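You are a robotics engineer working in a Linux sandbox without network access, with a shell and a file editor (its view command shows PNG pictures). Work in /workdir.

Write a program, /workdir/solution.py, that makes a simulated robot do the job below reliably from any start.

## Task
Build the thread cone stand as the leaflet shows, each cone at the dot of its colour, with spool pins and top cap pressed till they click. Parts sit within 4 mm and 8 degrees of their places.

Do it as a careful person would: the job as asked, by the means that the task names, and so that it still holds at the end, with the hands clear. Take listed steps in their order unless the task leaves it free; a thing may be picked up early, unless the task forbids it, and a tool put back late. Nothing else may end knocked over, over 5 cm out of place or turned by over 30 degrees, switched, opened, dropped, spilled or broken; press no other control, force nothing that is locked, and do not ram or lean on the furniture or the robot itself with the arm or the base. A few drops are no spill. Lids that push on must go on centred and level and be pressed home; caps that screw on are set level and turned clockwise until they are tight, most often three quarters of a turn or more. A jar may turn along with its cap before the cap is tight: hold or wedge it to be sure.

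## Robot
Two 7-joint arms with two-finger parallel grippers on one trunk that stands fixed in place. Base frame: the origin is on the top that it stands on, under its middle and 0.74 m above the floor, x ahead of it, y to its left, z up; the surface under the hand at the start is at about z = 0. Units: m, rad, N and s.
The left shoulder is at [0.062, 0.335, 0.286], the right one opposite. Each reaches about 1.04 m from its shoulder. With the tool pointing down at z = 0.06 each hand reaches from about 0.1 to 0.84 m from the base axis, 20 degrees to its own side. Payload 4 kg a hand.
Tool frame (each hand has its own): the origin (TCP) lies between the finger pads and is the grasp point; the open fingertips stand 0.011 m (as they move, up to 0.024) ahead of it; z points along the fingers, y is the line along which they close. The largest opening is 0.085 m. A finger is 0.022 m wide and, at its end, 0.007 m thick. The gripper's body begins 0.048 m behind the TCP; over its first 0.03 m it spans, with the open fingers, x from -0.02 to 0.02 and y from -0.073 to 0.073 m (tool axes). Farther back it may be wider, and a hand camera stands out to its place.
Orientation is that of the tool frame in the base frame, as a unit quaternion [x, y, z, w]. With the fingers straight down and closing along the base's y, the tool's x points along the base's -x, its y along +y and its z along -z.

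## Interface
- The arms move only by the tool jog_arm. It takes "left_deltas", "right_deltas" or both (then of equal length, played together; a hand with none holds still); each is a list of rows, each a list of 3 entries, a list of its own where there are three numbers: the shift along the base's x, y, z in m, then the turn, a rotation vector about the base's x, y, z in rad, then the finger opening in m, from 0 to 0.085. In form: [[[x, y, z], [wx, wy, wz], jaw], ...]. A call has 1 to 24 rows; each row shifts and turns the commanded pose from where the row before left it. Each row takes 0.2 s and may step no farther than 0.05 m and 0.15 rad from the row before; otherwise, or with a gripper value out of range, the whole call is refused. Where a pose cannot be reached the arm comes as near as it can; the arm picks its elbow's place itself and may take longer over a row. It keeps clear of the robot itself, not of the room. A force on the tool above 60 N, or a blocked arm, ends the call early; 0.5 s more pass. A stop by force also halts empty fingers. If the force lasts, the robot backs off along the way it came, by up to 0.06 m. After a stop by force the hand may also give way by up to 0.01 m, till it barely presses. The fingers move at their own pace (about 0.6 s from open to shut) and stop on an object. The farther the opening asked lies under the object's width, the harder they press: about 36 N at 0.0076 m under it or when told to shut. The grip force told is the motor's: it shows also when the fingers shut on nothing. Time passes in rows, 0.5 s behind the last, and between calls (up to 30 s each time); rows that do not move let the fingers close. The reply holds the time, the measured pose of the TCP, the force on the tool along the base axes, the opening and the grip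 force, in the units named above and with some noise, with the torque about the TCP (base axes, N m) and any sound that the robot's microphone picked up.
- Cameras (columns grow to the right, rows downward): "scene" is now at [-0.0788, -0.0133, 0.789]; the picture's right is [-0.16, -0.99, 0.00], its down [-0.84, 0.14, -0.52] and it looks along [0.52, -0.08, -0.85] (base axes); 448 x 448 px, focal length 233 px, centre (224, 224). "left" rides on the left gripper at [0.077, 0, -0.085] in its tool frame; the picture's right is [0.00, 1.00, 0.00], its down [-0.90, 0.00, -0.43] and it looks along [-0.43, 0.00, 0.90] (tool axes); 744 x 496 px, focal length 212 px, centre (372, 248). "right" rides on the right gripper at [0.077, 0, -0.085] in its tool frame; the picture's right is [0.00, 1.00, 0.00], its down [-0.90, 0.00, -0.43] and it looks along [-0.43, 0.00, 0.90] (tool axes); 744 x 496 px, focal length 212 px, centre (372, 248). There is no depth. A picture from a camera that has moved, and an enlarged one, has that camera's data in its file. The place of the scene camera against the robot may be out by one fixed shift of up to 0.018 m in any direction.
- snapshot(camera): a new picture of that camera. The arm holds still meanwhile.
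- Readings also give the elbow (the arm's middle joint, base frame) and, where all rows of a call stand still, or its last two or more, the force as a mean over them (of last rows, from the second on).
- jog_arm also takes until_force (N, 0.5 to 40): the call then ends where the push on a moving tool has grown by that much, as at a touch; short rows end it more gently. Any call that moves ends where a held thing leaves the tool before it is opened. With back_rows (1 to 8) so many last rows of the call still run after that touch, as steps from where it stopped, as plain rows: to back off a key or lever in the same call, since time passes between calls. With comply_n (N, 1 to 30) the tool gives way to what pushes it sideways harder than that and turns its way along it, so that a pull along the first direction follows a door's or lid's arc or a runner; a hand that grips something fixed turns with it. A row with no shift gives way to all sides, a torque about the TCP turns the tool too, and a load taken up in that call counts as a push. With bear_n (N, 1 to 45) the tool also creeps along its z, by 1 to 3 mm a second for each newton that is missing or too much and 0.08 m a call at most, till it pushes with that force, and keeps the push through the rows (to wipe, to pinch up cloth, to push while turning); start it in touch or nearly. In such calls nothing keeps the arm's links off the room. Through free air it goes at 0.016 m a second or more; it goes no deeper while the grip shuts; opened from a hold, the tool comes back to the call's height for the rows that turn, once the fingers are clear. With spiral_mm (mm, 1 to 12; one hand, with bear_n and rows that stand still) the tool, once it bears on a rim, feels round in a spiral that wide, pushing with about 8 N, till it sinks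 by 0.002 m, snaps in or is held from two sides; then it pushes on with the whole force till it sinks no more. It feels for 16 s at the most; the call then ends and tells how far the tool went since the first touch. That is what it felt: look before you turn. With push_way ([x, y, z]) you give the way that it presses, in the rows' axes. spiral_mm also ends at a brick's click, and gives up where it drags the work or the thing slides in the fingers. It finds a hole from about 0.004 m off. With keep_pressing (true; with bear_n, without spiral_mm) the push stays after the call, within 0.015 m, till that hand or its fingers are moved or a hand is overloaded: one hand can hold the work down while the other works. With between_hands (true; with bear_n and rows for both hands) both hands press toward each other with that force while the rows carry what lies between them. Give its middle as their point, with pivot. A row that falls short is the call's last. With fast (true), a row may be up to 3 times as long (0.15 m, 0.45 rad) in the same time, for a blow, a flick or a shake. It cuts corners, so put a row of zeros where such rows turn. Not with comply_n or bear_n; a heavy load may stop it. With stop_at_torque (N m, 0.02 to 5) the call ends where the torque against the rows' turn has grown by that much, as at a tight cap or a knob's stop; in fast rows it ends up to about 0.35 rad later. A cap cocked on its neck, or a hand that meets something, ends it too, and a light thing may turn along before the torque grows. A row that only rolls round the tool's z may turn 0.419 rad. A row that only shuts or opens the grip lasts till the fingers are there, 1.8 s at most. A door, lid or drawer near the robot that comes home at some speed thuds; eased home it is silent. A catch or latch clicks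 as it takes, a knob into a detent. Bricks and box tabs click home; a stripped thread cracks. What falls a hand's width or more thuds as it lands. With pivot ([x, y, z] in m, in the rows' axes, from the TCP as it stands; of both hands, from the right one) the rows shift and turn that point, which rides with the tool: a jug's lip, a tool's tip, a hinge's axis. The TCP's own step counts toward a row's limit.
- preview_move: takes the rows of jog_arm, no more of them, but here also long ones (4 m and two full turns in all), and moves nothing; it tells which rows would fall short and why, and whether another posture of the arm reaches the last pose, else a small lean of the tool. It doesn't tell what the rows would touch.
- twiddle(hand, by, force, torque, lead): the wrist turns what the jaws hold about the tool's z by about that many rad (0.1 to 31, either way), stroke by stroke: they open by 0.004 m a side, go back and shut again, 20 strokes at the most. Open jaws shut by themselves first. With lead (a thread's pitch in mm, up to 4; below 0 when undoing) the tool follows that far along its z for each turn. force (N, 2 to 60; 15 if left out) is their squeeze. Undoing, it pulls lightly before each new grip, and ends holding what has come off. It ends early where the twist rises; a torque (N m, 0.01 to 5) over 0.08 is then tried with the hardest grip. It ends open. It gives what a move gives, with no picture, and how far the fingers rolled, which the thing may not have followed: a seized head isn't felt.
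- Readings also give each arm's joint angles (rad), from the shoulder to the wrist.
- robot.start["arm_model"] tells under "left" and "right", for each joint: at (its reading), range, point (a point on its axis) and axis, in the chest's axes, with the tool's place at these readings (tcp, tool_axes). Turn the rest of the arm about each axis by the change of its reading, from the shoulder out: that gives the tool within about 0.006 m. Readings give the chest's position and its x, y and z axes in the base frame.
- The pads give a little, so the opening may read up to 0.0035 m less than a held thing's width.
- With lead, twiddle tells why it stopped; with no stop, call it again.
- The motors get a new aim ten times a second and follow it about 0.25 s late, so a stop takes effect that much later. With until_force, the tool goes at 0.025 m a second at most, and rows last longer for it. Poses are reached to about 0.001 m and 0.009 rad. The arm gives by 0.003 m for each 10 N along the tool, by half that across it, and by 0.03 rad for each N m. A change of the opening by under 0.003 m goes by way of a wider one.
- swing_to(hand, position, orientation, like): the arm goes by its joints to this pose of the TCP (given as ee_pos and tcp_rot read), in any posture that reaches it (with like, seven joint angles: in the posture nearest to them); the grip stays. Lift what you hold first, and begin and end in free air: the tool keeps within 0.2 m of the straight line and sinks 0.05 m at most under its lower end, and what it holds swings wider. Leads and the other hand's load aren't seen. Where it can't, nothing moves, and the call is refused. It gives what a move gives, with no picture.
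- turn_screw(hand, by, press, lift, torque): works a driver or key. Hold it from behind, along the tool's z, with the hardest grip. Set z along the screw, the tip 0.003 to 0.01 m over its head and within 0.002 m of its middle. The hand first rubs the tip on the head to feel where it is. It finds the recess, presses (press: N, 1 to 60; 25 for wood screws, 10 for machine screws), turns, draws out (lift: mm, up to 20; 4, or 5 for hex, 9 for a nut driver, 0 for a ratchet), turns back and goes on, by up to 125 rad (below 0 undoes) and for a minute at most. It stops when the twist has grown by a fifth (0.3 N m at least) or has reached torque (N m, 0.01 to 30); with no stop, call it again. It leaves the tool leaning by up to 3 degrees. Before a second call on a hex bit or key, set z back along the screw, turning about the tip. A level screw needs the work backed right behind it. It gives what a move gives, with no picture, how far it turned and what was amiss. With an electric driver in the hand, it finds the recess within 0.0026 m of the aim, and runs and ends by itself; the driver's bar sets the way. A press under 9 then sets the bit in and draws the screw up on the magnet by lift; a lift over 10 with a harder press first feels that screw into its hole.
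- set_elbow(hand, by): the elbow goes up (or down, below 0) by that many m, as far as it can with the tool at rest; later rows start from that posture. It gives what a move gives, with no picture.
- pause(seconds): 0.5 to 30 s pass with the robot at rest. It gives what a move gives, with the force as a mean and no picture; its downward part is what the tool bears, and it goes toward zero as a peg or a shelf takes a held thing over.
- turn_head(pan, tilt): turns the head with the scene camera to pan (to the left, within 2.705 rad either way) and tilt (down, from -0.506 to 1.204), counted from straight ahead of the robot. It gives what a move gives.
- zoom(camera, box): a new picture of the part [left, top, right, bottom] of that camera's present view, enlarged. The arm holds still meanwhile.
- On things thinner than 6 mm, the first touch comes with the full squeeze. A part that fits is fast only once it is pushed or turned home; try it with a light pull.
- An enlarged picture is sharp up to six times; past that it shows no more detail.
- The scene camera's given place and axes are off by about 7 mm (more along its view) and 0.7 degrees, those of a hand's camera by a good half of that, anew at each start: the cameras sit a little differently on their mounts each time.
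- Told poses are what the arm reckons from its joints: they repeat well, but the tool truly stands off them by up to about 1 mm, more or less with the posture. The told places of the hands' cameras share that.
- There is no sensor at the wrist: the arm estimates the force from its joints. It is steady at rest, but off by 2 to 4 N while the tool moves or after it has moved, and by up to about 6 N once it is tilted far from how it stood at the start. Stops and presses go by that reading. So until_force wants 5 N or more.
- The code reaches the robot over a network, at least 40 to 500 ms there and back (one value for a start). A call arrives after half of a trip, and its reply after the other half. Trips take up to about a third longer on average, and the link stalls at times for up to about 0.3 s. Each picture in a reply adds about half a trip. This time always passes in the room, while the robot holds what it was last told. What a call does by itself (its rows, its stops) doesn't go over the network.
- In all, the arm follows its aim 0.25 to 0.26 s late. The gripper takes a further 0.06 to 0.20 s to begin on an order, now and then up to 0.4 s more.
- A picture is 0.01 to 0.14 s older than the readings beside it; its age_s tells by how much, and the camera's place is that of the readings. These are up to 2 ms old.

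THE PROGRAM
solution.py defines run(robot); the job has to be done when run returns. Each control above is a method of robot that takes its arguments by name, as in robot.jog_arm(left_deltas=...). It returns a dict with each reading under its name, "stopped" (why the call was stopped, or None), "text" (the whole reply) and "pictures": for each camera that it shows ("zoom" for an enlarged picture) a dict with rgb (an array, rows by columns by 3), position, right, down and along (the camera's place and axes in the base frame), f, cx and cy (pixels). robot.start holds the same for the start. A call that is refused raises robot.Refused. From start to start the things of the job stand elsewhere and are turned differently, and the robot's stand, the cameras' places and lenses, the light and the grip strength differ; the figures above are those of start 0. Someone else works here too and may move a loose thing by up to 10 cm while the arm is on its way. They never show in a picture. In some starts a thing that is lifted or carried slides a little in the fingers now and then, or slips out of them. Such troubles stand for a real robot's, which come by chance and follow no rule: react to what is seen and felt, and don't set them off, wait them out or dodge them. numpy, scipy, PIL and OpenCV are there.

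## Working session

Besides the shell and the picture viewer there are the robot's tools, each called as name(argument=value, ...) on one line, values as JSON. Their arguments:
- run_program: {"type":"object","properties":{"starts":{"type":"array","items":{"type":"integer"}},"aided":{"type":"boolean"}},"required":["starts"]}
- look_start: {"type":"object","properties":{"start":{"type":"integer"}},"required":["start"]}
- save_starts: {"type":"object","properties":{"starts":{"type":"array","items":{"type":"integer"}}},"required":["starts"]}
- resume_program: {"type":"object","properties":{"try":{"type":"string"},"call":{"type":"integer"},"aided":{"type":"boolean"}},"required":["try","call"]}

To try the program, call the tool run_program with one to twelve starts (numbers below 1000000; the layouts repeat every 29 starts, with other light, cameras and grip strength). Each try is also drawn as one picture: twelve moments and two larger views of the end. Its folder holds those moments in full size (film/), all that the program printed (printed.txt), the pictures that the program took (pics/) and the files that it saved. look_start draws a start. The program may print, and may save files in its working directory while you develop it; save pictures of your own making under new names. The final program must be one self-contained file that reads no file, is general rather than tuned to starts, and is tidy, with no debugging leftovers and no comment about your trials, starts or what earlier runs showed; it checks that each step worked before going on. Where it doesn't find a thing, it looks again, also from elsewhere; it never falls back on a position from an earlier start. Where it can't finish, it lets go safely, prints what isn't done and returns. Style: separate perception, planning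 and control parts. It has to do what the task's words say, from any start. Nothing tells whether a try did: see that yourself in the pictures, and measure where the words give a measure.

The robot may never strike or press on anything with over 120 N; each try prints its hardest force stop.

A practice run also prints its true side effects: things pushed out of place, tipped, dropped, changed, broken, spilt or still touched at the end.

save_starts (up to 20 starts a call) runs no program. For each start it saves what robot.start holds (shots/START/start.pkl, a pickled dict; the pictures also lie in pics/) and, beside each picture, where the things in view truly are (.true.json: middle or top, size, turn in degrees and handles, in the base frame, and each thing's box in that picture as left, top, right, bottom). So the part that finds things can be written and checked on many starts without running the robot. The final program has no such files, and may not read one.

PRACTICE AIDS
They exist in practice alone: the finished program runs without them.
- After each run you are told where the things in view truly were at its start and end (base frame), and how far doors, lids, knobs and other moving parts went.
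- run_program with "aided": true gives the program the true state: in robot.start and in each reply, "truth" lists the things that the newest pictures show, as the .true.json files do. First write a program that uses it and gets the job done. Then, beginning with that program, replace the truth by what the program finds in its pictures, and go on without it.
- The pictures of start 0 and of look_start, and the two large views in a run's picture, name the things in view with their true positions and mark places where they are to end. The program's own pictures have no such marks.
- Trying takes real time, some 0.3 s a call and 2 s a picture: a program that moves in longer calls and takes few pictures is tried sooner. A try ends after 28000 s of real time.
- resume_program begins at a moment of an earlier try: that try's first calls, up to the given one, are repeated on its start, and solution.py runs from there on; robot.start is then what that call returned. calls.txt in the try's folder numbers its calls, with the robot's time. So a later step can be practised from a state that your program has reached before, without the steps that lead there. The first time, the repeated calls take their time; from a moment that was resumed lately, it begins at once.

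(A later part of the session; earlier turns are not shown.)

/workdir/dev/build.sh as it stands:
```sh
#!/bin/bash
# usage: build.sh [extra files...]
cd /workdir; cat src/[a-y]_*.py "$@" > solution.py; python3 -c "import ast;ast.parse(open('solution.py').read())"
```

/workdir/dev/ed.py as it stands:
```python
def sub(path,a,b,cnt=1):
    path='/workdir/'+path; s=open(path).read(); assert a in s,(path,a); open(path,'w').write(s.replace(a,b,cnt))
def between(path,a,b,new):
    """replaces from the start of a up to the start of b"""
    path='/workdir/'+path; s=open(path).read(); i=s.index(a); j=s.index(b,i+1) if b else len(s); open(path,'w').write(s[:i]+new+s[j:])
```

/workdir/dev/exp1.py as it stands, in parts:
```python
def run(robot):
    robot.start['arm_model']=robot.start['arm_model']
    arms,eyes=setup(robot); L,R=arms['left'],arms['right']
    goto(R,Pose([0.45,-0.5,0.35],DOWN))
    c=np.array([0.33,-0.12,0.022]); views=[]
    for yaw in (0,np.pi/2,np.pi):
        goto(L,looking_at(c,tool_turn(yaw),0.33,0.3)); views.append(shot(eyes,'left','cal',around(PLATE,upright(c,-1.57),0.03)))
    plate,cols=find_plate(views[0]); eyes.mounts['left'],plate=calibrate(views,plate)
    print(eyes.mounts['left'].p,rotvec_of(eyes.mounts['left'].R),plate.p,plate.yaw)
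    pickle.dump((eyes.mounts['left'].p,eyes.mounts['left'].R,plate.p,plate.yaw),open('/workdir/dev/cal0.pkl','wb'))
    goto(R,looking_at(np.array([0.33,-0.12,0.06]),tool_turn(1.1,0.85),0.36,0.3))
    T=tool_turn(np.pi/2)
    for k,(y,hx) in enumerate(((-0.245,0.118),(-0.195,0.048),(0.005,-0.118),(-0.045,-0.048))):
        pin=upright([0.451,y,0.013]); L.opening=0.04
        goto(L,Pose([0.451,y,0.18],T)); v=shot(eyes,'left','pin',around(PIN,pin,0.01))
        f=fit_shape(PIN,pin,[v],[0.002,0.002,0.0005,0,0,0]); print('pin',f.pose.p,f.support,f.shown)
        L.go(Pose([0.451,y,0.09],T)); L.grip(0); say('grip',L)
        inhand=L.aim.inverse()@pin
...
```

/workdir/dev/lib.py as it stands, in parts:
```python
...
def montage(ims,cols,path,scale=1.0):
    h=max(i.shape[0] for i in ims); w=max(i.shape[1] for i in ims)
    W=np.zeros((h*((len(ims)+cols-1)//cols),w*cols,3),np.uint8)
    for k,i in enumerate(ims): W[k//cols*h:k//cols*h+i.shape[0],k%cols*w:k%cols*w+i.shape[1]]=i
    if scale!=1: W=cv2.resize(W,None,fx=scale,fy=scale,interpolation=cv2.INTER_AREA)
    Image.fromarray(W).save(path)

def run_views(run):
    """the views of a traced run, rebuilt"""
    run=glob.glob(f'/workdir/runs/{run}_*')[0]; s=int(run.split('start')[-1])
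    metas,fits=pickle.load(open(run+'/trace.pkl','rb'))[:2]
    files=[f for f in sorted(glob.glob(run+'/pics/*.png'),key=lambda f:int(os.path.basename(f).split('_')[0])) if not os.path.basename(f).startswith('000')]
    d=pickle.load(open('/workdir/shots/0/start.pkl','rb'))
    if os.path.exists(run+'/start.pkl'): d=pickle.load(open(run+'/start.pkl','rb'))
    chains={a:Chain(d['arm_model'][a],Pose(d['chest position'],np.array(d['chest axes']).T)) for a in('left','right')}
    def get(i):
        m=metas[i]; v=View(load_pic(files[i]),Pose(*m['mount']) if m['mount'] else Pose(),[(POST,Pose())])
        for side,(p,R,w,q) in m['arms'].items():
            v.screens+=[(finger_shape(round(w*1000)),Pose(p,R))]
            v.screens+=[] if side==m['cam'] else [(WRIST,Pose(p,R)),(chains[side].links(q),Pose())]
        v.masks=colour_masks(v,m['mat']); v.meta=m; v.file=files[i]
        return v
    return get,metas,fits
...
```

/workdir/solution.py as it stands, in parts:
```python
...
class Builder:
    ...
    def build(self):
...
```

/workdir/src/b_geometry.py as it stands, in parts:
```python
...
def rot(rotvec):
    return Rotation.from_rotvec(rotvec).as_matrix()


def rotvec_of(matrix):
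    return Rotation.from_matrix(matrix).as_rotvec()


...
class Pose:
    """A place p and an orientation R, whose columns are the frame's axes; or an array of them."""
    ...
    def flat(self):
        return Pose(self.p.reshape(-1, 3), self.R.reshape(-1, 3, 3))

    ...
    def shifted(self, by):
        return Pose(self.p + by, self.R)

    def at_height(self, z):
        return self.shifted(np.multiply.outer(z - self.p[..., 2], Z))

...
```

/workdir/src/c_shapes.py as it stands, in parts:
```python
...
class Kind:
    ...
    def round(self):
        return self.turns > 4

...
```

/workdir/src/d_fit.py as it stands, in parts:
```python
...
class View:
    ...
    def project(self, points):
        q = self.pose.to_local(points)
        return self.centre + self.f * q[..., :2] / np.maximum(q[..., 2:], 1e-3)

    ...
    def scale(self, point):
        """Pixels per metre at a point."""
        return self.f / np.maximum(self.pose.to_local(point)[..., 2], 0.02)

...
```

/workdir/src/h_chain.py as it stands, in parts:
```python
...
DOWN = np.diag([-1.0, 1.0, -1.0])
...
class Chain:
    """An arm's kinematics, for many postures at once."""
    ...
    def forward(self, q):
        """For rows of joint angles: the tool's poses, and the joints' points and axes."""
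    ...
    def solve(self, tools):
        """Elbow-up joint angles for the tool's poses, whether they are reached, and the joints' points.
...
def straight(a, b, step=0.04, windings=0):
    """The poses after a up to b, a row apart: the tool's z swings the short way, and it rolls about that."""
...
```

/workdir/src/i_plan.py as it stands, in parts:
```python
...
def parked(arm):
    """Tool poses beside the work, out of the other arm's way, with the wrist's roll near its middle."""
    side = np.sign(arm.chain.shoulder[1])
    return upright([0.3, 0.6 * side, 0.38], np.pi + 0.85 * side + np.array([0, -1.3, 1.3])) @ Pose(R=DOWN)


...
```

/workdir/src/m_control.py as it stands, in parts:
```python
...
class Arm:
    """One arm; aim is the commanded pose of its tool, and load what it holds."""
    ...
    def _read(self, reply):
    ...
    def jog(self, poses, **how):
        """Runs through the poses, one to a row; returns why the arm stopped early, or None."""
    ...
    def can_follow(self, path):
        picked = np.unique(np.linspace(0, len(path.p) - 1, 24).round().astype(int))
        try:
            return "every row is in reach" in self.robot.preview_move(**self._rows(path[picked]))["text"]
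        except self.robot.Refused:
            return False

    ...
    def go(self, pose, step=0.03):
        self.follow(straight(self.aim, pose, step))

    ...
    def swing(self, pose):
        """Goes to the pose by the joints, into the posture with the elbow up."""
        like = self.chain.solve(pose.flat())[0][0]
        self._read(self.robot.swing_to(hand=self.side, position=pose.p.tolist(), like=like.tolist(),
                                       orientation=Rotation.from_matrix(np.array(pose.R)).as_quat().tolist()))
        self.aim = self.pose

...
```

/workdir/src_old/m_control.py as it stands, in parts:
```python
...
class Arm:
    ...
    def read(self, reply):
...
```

View /workdir/m1.png

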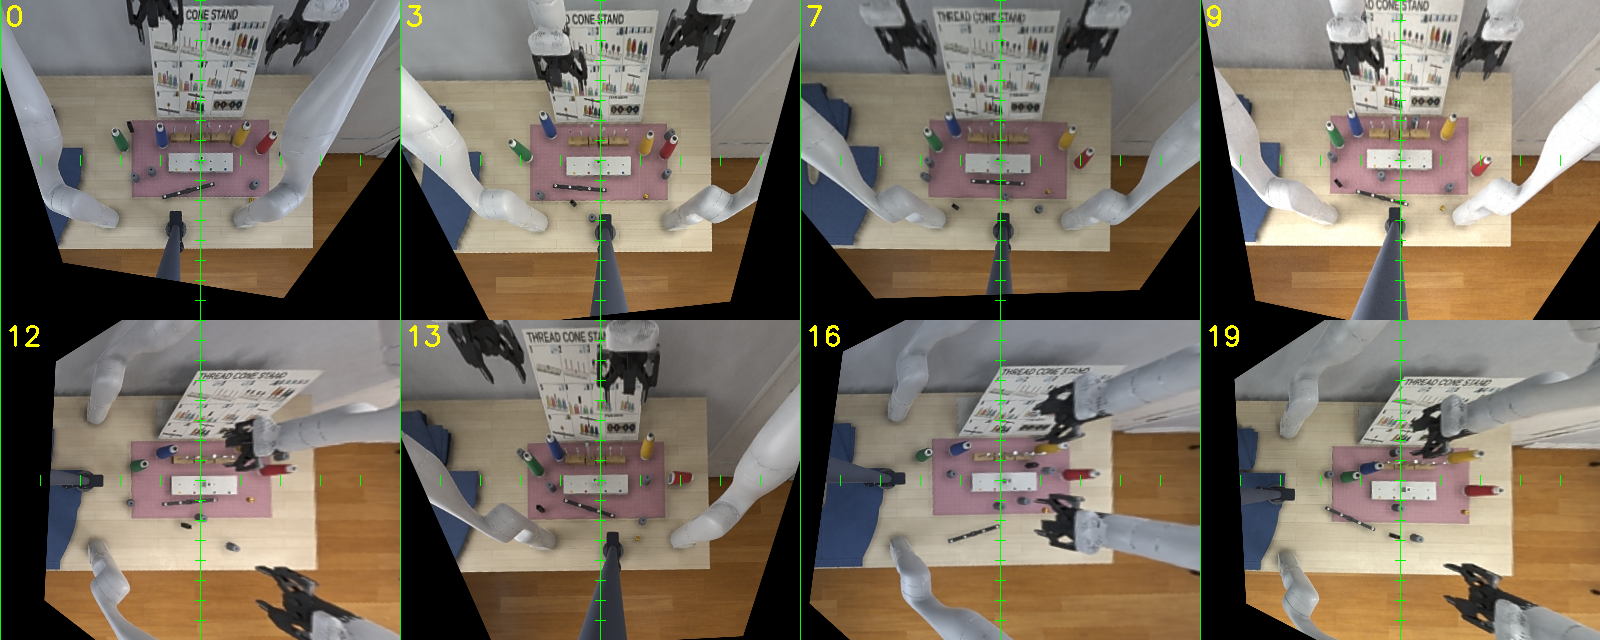

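```bash
cd /workdir && cat > dev/ik_test.py <<'EOF'

def run(robot):
    arms=[Arm(robot,s) for s in('left','right')]; L,Rr=arms
    Rr.go(Rr.aim.at_height(0.38)); Rr.swing(parked(Rr)[0])
    L.go(L.aim.at_height(0.4))
    rng=np.random.default_rng(1); log=[]
    def move(goal,tag):
        path=straight(L.aim,goal,0.04)
        if len(path.p)>24 or not L.can_follow(path): return False
        q0=L.joints.copy(); a=L.aim; st=L.jog(path)
        log.append((tag,q0,np.array(a.p),np.array(a.R),np.array(path.p),np.array(path.R),L.joints.copy(),st)); print(tag,q0.round(2),L.joints.round(2),st)
        return True
    n=0
    while n<26:
        if n in(8,16):
            like=L.chain.solve(L.pose.flat())[0][0]+np.array([0.5,0,0.8,0,0,0,0])*(1 if n==8 else -1)
            r=robot.swing_to(hand='left',position=L.pose.p.tolist(),orientation=Rotation.from_matrix(np.array(L.pose.R)).as_quat().tolist(),like=like.tolist())
            L._read(r); L.aim=L.pose; print('swing',like.round(2),L.joints.round(2),r['time_s']); n+=1
            move(L.aim.shifted([0,0,0.002]),'still'); move(L.aim.shifted([0,0,-0.002]),'still')
        b=rng.uniform(-0.9,0.5); r=rng.uniform(0.3,0.6); p=np.array([0.06+r*np.cos(b),0.335+r*np.sin(b),rng.uniform(0.32,0.42)])
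        if p[0]>0.55: continue
        R=rot(np.r_[rng.normal(size=2)*0.25,0])@rot(Z*(b+np.pi+rng.uniform(-1.8,1.8)))@DOWN
        g=Pose(p,R); q,ok,_=L.chain.solve(straight(L.aim,g))
        if ok.all() and np.abs(np.unwrap(np.r_[L.joints[6],q[:,6]])).max()<2.7 and move(g,'move'): n+=1
    import pickle; pickle.dump(log,open('ik.pkl','wb'))
EOF
./dev/build.sh dev/ik_test.py
```

```text
(no output)
```

run_program(starts=[1], aided=true)

```text
start 1: the simulator could not run this start; take another
```

```bash
cd /workdir; ls runs | tail -3; ls runs/015* 2>/dev/null; cat runs/015*/printed.txt 2>/dev/null | tail
```

```text
014_start2
014_start7
015_start1
pics
printed.txt
solution.py
```

```bash
cd /workdir && cat > dev/watchdog.py <<'EOF'

import threading as _threading, os as _os, time as _time
def _watch():
    t0=_time.time()
    while _time.time()-t0<WATCH and _time.process_time()<900: _time.sleep(2)
    print('WATCHDOG',flush=True); _os._exit(1)
_threading.Thread(target=_watch,daemon=True).start()
EOF
cat > dev/build.sh <<'EOF'
#!/bin/bash
# usage: [WATCH=seconds] build.sh [extra files...]   (with extra files a watchdog is added)
cd /workdir; cat src/[a-y]_*.py "$@" > solution.py
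if [ $# -gt 0 ]; then echo -e "\nWATCH=${WATCH:-3000}" >> solution.py; cat dev/watchdog.py >> solution.py; fi
python3 -c "import ast;ast.parse(open('solution.py').read())"
EOF
python3 - <<'EOF'
import sys; sys.path.insert(0,'/workdir/dev')
from ed import *
sub('dev/ik_test.py',"    while n<26:\n","    for _ in range(400):\n        if n>=26: break\n")
sub('dev/ik_test.py',"np.abs(np.unwrap(np.r_[L.joints[6],q[:,6]])).max()<2.7","np.abs(np.unwrap(np.r_[L.joints[6],q[:,6]]))[4:].max(initial=0)<2.7")
sub('dev/ik_test.py',"    L.go(L.aim.at_height(0.4))\n","    L.go(L.aim.at_height(0.4)); L.go(Pose(L.aim.p,rot(Z*1.5)@L.aim.R)); print(L.joints,flush=True)\n")
EOF
WATCH=420 ./dev/build.sh dev/ik_test.py; cd dev; python3 - <<'EOF'
from lib import *
d=pickle.load(open('/workdir/shots/1/start.pkl','rb'))
class R: start=d
L=Arm(R,'left'); print(L.joints, L.chain.solve(L.pose.flat())[0], L.chain.solve(Pose(L.aim.p,rot(Z*1.5)@L.aim.R).flat())[0])
EOF
```

```text
[-0.942  0.644 -1.559  1.71   0.651  1.454  2.44 ] [[-0.0066  0.1809  0.      1.7375  0.0021  1.2231 -3.1333]] [[-0.0082  0.1822  0.      1.736   0.0001  1.2254  1.6521]]
```

run_program(starts=[1], aided=true)

```text
start 1: the program ran to its end; ended at 106 s after 62 calls; force stops 0; side effects: none; picture: runs/016_start1/film.png
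truly, at the start (base frame, m): cone holder middle [0.231, 0.337, 0.023], turned -74.0 degrees; yellow thread cone middle [0.471, -0.147, 0.062], turned 96.0 degrees; cone holder middle [0.492, 0.416, 0.023], turned -61.0 degrees; red thread cone middle [0.405, -0.289, 0.059], turned 25.0 degrees; cone holder middle [0.133, 0.135, 0.017], turned 98.0 degrees; green thread cone middle [0.344, 0.406, 0.062], turned 63.0 degrees; cone holder middle [0.155, -0.208, 0.021], turned -93.0 degrees; blue thread cone middle [0.5, 0.281, 0.062], turned 171.0 degrees; lower mast middle [0.451, 0.105, 0.059], turned -90.0 degrees; mast joiner middle [0.438, 0.312, 0.03], turned -96.0 degrees; upper mast middle [0.451, 0.055, 0.058], turned -90.0 degrees; thread guide bar middle [0.216, 0.08, 0.011], turned -88.0 degrees; spool pin middle [0.451, 0.205, 0.051], turned -90.0 degrees; spool pin middle [0.451, 0.155, 0.051], turned -90.0 degrees; spool pin middle [0.451, 0.005, 0.051], turned -90.0 degrees; spool pin middle [0.451, -0.045, 0.051], turned -90.0 degrees
truly, at the end (base frame, m): cone holder middle [0.231, 0.337, 0.023], turned -74.0 degrees; yellow thread cone middle [0.471, -0.147, 0.062], turned 96.0 degrees; cone holder middle [0.492, 0.416, 0.023], turned -61.0 degrees; red thread cone middle [0.405, -0.289, 0.059], turned 25.0 degrees; cone holder middle [0.133, 0.135, 0.017], turned 98.0 degrees; green thread cone middle [0.344, 0.406, 0.062], turned 63.0 degrees; cone holder middle [0.155, -0.208, 0.021], turned -93.0 degrees; blue thread cone middle [0.5, 0.281, 0.062], turned 171.0 degrees; lower mast middle [0.451, 0.105, 0.059], turned -90.0 degrees; mast joiner middle [0.438, 0.312, 0.03], turned -96.0 degrees; upper mast middle [0.451, 0.055, 0.058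], turned -90.0 degrees; thread guide bar middle [0.216, 0.08, 0.011], turned -88.0 degrees; spool pin middle [0.451, 0.205, 0.051], turned -90.0 degrees; spool pin middle [0.451, 0.155, 0.051], turned -90.0 degrees; spool pin middle [0.451, 0.005, 0.051], turned -90.0 degrees; spool pin middle [0.451, -0.045, 0.051], turned -90.0 degrees
] [-0.4   0.34 -0.46  1.17  0.31  1.54 -0.06] None
move [-0.4   0.34 -0.46  1.17  0.31  1.54 -0.06] [ 0.38  0.38 -0.59  1.14  0.12  1.53 -1.33] None
move [ 0.38  0.38 -0.59  1.14  0.12  1.53 -1.33] [-0.18  0.48 -0.49  1.01  0.06  1.8  -0.74] None
move [-0.18  0.48 -0.49  1.01  0.06  1.8  -0.74] [-0.44  0.3  -0.24  1.25 -0.01  1.85 -1.29] None
swing [ 0.23  0.28  0.8   1.25 -0.07  1.85 -1.22] [ 0.16  0.3   0.64  1.27 -0.2   1.87 -1.04] 44.1
still [ 0.16  0.3   0.64  1.27 -0.2   1.87 -1.04] [ 0.16  0.3   0.64  1.26 -0.2   1.88 -1.05] None
still [ 0.16  0.3   0.64  1.26 -0.2   1.88 -1.05] [ 0.16  0.3   0.64  1.27 -0.2   1.87 -1.04] None
move [ 0.16  0.3   0.64  1.27 -0.2   1.87 -1.04] [ 0.63 -0.3   0.17  1.92 -0.05  1.17  0.86] None
move [ 0.63 -0.3   0.17  1.92 -0.05  1.17  0.86] [ 0.52  0.33  0.3   1.24 -0.51  1.54  0.42] None
move [ 0.52  0.33  0.3   1.24 -0.51  1.54  0.42] [ 0.25  0.53  1.    1.13 -0.25  1.83 -1.2 ] None
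move [ 0.25  0.53  1.    1.13 -0.25  1.83 -1.2 ] [ 0.59  0.62  0.53  1.   -0.63  1.76 -0.8 ] None
move [ 0.59  0.62  0.53  1.   -0.63  1.76 -0.8 ] [ 0.78  0.42  0.23  1.21 -0.11  1.77  0.49] None
move [ 0.78  0.42  0.23  1.21 -0.11  1.77  0.49] [ 0.7  -0.11  0.17  1.93 -0.51  1.05  1.  ] None
move [ 0.7  -0.11  0.17  1.93 -0.51  1.05  1.  ] [0.2  0.49 0.64 1.03 0.03 1.69 1.16] None
swing [-0.63  0.46 -0.8   1.01  0.31  1.73  0.95] [-0.4   0.51 -0.53  0.99  0.55  1.8   0.8 ] 74.7
still [-0.4   0.51 -0.53  0.99  0.55  1.8   0.8 ] [-0.39  0.51 -0.52  0.99  0.55  1.81  0.8 ] None
still [-0.39  0.51 -0.52  0.99  0.55  1.81  0.8 ] [-0.4   0.51 -0.52  1.    0.55  1.8   0.8 ] None
move [-0.4   0.51 -0.52  1.    0.55  1.8   0.8 ] [-0.67  0.24 -0.09  1.47 -0.1   1.55 -0.86] None
move [-0.67  0.24 -0.09  1.47 -0.1   1.55 -0.86] [-0.58  0.2  -0.44  1.52 -0.07  1.59  0.22] None
move [-0.58  0.2  -0.44  1.52 -0.07  1.59  0.22] [-0.39  0.05 -0.69  1.74 -0.13  0.99  0.93] None
move [-0.39  0.05 -0.69  1.74 -0.13  0.99  0.93] [ 0.1   0.22 -0.61  1.44  0.3   1.53 -1.31] None
move [ 0.1   0.22 -0.61  1.44  0.3   1.53 -1.31] [-0.71  0.58 -0.88  0.93  0.2   1.79  1.33] None
move [-0.71  0.58 -0.88  0.93  0.2   1.79  1.33] [-0.43  0.31 -0.83  1.52  0.17  1.52  0.54] None
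move [-0.43  0.31 -0.83  1.52  0.17  1.52  0.54] [-0.63  0.65 -0.67  1.03  0.11  1.8   0.6 ] None
move [-0.63  0.65 -0.67  1.03  0.11  1.8   0.6 ] [-1.19  0.1  -0.74  1.54 -0.18  1.54  1.14] None
move [-1.19  0.1  -0.74  1.54 -0.18  1.54  1.14] [-0.52  0.47 -0.52  0.97  0.25  1.98 -0.26] None
```

```bash
cd /workdir; ls runs | tail -1; head -14 runs/016*/printed.txt | cut -c1-160
```

```text
016_start1
[-0.841  0.304 -1.161  1.384  0.279  1.635  1.36 ]
move [-0.84  0.3  -1.16  1.38  0.28  1.64  1.36] [-0.83  0.39 -0.55  1.27  0.11  1.71 -0.3 ] None
move [-0.83  0.39 -0.55  1.27  0.11  1.71 -0.3 ] [ 0.26  0.58 -1.07  1.15  0.47  1.49  0.38] None
move [ 0.26  0.58 -1.07  1.15  0.47  1.49  0.38] [-0.56  0.01 -0.64  1.7  -0.19  1.36 -0.68] None
move [-0.56  0.01 -0.64  1.7  -0.19  1.36 -0.68] [-0.54 -0.12 -0.55  1.91 -0.88  0.97  0.72] None
move [-0.54 -0.12 -0.55  1.91 -0.88  0.97  0.72] [-0.4   0.34 -0.46  1.17  0.31  1.54 -0.06] None
move [-0.4   0.34 -0.46  1.17  0.31  1.54 -0.06] [ 0.38  0.38 -0.59  1.14  0.12  1.53 -1.33] None
move [ 0.38  0.38 -0.59  1.14  0.12  1.53 -1.33] [-0.18  0.48 -0.49  1.01  0.06  1.8  -0.74] None
move [-0.18  0.48 -0.49  1.01  0.06  1.8  -0.74] [-0.44  0.3  -0.24  1.25 -0.01  1.85 -1.29] None
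swing [ 0.23  0.28  0.8   1.25 -0.07  1.85 -1.22] [ 0.16  0.3   0.64  1.27 -0.2   1.87 -1.04] 44.1
still [ 0.16  0.3   0.64  1.27 -0.2   1.87 -1.04] [ 0.16  0.3   0.64  1.26 -0.2   1.88 -1.05] None
still [ 0.16  0.3   0.64  1.26 -0.2   1.88 -1.05] [ 0.16  0.3   0.64  1.27 -0.2   1.87 -1.04] None
move [ 0.16  0.3   0.64  1.27 -0.2   1.87 -1.04] [ 0.63 -0.3   0.17  1.92 -0.05  1.17  0.86] None
move [ 0.63 -0.3   0.17  1.92 -0.05  1.17  0.86] [ 0.52  0.33  0.3   1.24 -0.51  1.54  0.42] None
```

```bash
cd /workdir/dev; cat > t7.py <<'EOF'
from lib import *
log=pickle.load(open('/workdir/runs/016_start1/ik.pkl','rb'))
d=pickle.load(open('/workdir/shots/1/start.pkl','rb'))
ch=Chain(d['arm_model']['left'],Pose(d['chest position'],np.array(d['chest axes']).T))
def sim(q,path,W=np.ones(7),pull=0,rest=np.zeros(7),it=3):
    q=q.copy()
    for i in range(len(path.p)):
        for k in range(it):
            now,pts,ax=ch.forward(q[None]); t=path[i]
            e=np.r_[t.p-now.p[0],rotvec_of(t.R@now.R[0].T)]
            J=np.concatenate([np.cross(ax[0],now.p[0]-pts[0]),ax[0]],axis=1).T
            Jp=(W[:,None]*J.T)@np.linalg.inv(J@(W[:,None]*J.T)+1e-5*np.eye(6))
            q+=Jp@e*(0.5 if k==0 else 1)+(np.eye(7)-Jp@J)@(pull*(rest-q))
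    return q
E=[]
for tag,q0,p,R,P,RR,q1,st in log:
    q=sim(q0,Pose(P,RR)); el=lambda q:ch.forward(q[None])[1][0,3]
    m=ch.solve(Pose(P,RR)[-1].flat())[2][0,3]
    print(tag,len(P),(q-q1).round(2),'elbow err',np.linalg.norm(el(q)-el(q1)).round(3),'q3=0 model',np.linalg.norm(m-el(q1)).round(3))
EOF
timeout 120 python3 t7.py
```

```text
move 17 [-0.    0.   -0.   -0.    0.01 -0.   -0.  ] elbow err 0.001 q3=0 model 0.055
move 16 [-0.01 -0.    0.    0.01 -0.   -0.01  0.01] elbow err 0.003 q3=0 model 0.126
move 16 [-0.03  0.01 -0.04 -0.    0.01 -0.   -0.01] elbow err 0.003 q3=0 model 0.002
move 9 [ 0.03  0.01  0.03  0.   -0.   -0.    0.01] elbow err 0.003 q3=0 model 0.031
move 8 [ 0.01  0.    0.01  0.    0.   -0.    0.  ] elbow err 0.001 q3=0 model 0.04
move 12 [-0.02  0.   -0.02  0.    0.01 -0.01 -0.  ] elbow err 0.003 q3=0 model 0.055
move 8 [-0.    0.01 -0.   -0.    0.01  0.   -0.01] elbow err 0.002 q3=0 model 0.049
move 8 [ 0.01  0.    0.01 -0.    0.   -0.    0.01] elbow err 0.002 q3=0 model 0.02
still 1 [ 0. -0.  0. -0. -0.  0. -0.] elbow err 0.0 q3=0 model 0.054
still 1 [ 0. -0. -0. -0. -0.  0. -0.] elbow err 0.0 q3=0 model 0.054
move 21 [-0. -0. -0.  0. -0. -0.  0.] elbow err 0.001 q3=0 model 0.032
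move 6 [ 0.01 -0.    0.02  0.01 -0.01 -0.01  0.01] elbow err 0.002 q3=0 model 0.026
move 19 [-0.    0.   -0.01  0.    0.   -0.   -0.  ] elbow err 0.001 q3=0 model 0.11
move 11 [-0. -0.  0.  0. -0. -0. -0.] elbow err 0.001 q3=0 model 0.061
move 12 [-0.   -0.    0.    0.01 -0.   -0.01  0.  ] elbow err 0.0 q3=0 model 0.025
move 6 [ 0.01 -0.    0.02  0.01 -0.01 -0.01  0.01] elbow err 0.001 q3=0 model 0.009
move 13 [-0.01 -0.   -0.02  0.    0.01 -0.01 -0.01] elbow err 0.002 q3=0 model 0.065
still 1 [-0.  0. -0.  0.  0.  0. -0.] elbow err 0.0 q3=0 model 0.054
still 1 [-0. -0.  0. -0. -0. -0. -0.] elbow err 0.0 q3=0 model 0.054
move 17 [-0.04  0.01 -0.05 -0.01  0.01  0.   -0.  ] elbow err 0.005 q3=0 model 0.006
move 11 [ 0.02  0.    0.03 -0.   -0.01  0.    0.01] elbow err 0.002 q3=0 model 0.027
move 9 [-0.03  0.01 -0.03 -0.01  0.01  0.   -0.  ] elbow err 0.003 q3=0 model 0.011
move 13 [ 0.01 -0.    0.02 -0.   -0.01 -0.    0.01] elbow err 0.001 q3=0 model 0.04
move 15 [ 0.03 -0.02  0.07 -0.   -0.04  0.    0.03] elbow err 0.009 q3=0 model 0.093
move 6 [ 0.    0.01  0.   -0.01 -0.    0.    0.01] elbow err 0.003 q3=0 model 0.072
move 5 [-0.    0.    0.   -0.   -0.   -0.    0.01] elbow err 0.001 q3=0 model 0.079
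move 4 [-0.03  0.01 -0.03 -0.    0.01  0.   -0.01] elbow err 0.003 q3=0 model 0.023
move 9 [-0.01  0.01 -0.02 -0.    0.01  0.   -0.01] elbow err 0.003 q3=0 model 0.051
```

```bash
cd /workdir/dev; sed -i "s#run=glob.glob(f'/workdir/runs/{run}_\*')\[0\]#run=glob.glob(f'/workdir/runs/{run}' if 'start' in run else f'/workdir/runs/{run}_*')[0]#" lib.py; cat > t8.py <<'EOF'
from lib import *
ims=[]
for r in('014_start2','014_start12','014_start7'):
    get,metas,fits=run_views(r); v=get(len(metas)-1)
    for t in v.meta['truth']:
        if 'pin' in t[0] or 'lower' in t[0]:
            if abs(t[1][2]-0.051)<0.001: continue
            u=v.project(t[1]); print(r,t,u.round(),v.scale(t[1]).round())
            c=cv2.getRectSubPix(v.rgb,(130,130),tuple(u.astype(float))); ims.append(cv2.resize(c,None,fx=2.5,fy=2.5,interpolation=cv2.INTER_CUBIC))
montage(ims,5,'/workdir/m1.png')
EOF
timeout 100 python3 t8.py
```

```text
014_start2 ('lower mast', array([0.386, 0.007, 0.012]), 90, 5.0) [363. 249.] 581.0
014_start2 ('spool pin', array([ 0.25 , -0.11 ,  0.044]), 0, -98.0) [287. 314.] 551.0
014_start2 ('spool pin', array([0.329, 0.06 , 0.062]), 0, -89.0) [320. 230.] 713.0
014_start12 ('lower mast', array([0.469, 0.057, 0.059]), 0, -1.0) [369. 207.] 760.0
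014_start12 ('spool pin', array([ 0.625, -0.126,  0.011]), 90, -52.0) [453. 295.] 529.0
014_start12 ('spool pin', array([0.52 , 0.013, 0.028]), 90, -10.0) [402. 230.] 651.0
014_start7 ('lower mast', array([0.406, 0.131, 0.059]), 0, -90.0) [370. 208.] 747.0
014_start7 ('spool pin', array([ 0.275, -0.09 ,  0.027]), 78, 122.0) [499. -12.] 977.0
014_start7 ('spool pin', array([0.413, 0.149, 0.01 ]), 90, 28.0) [366. 211.] 632.0
```

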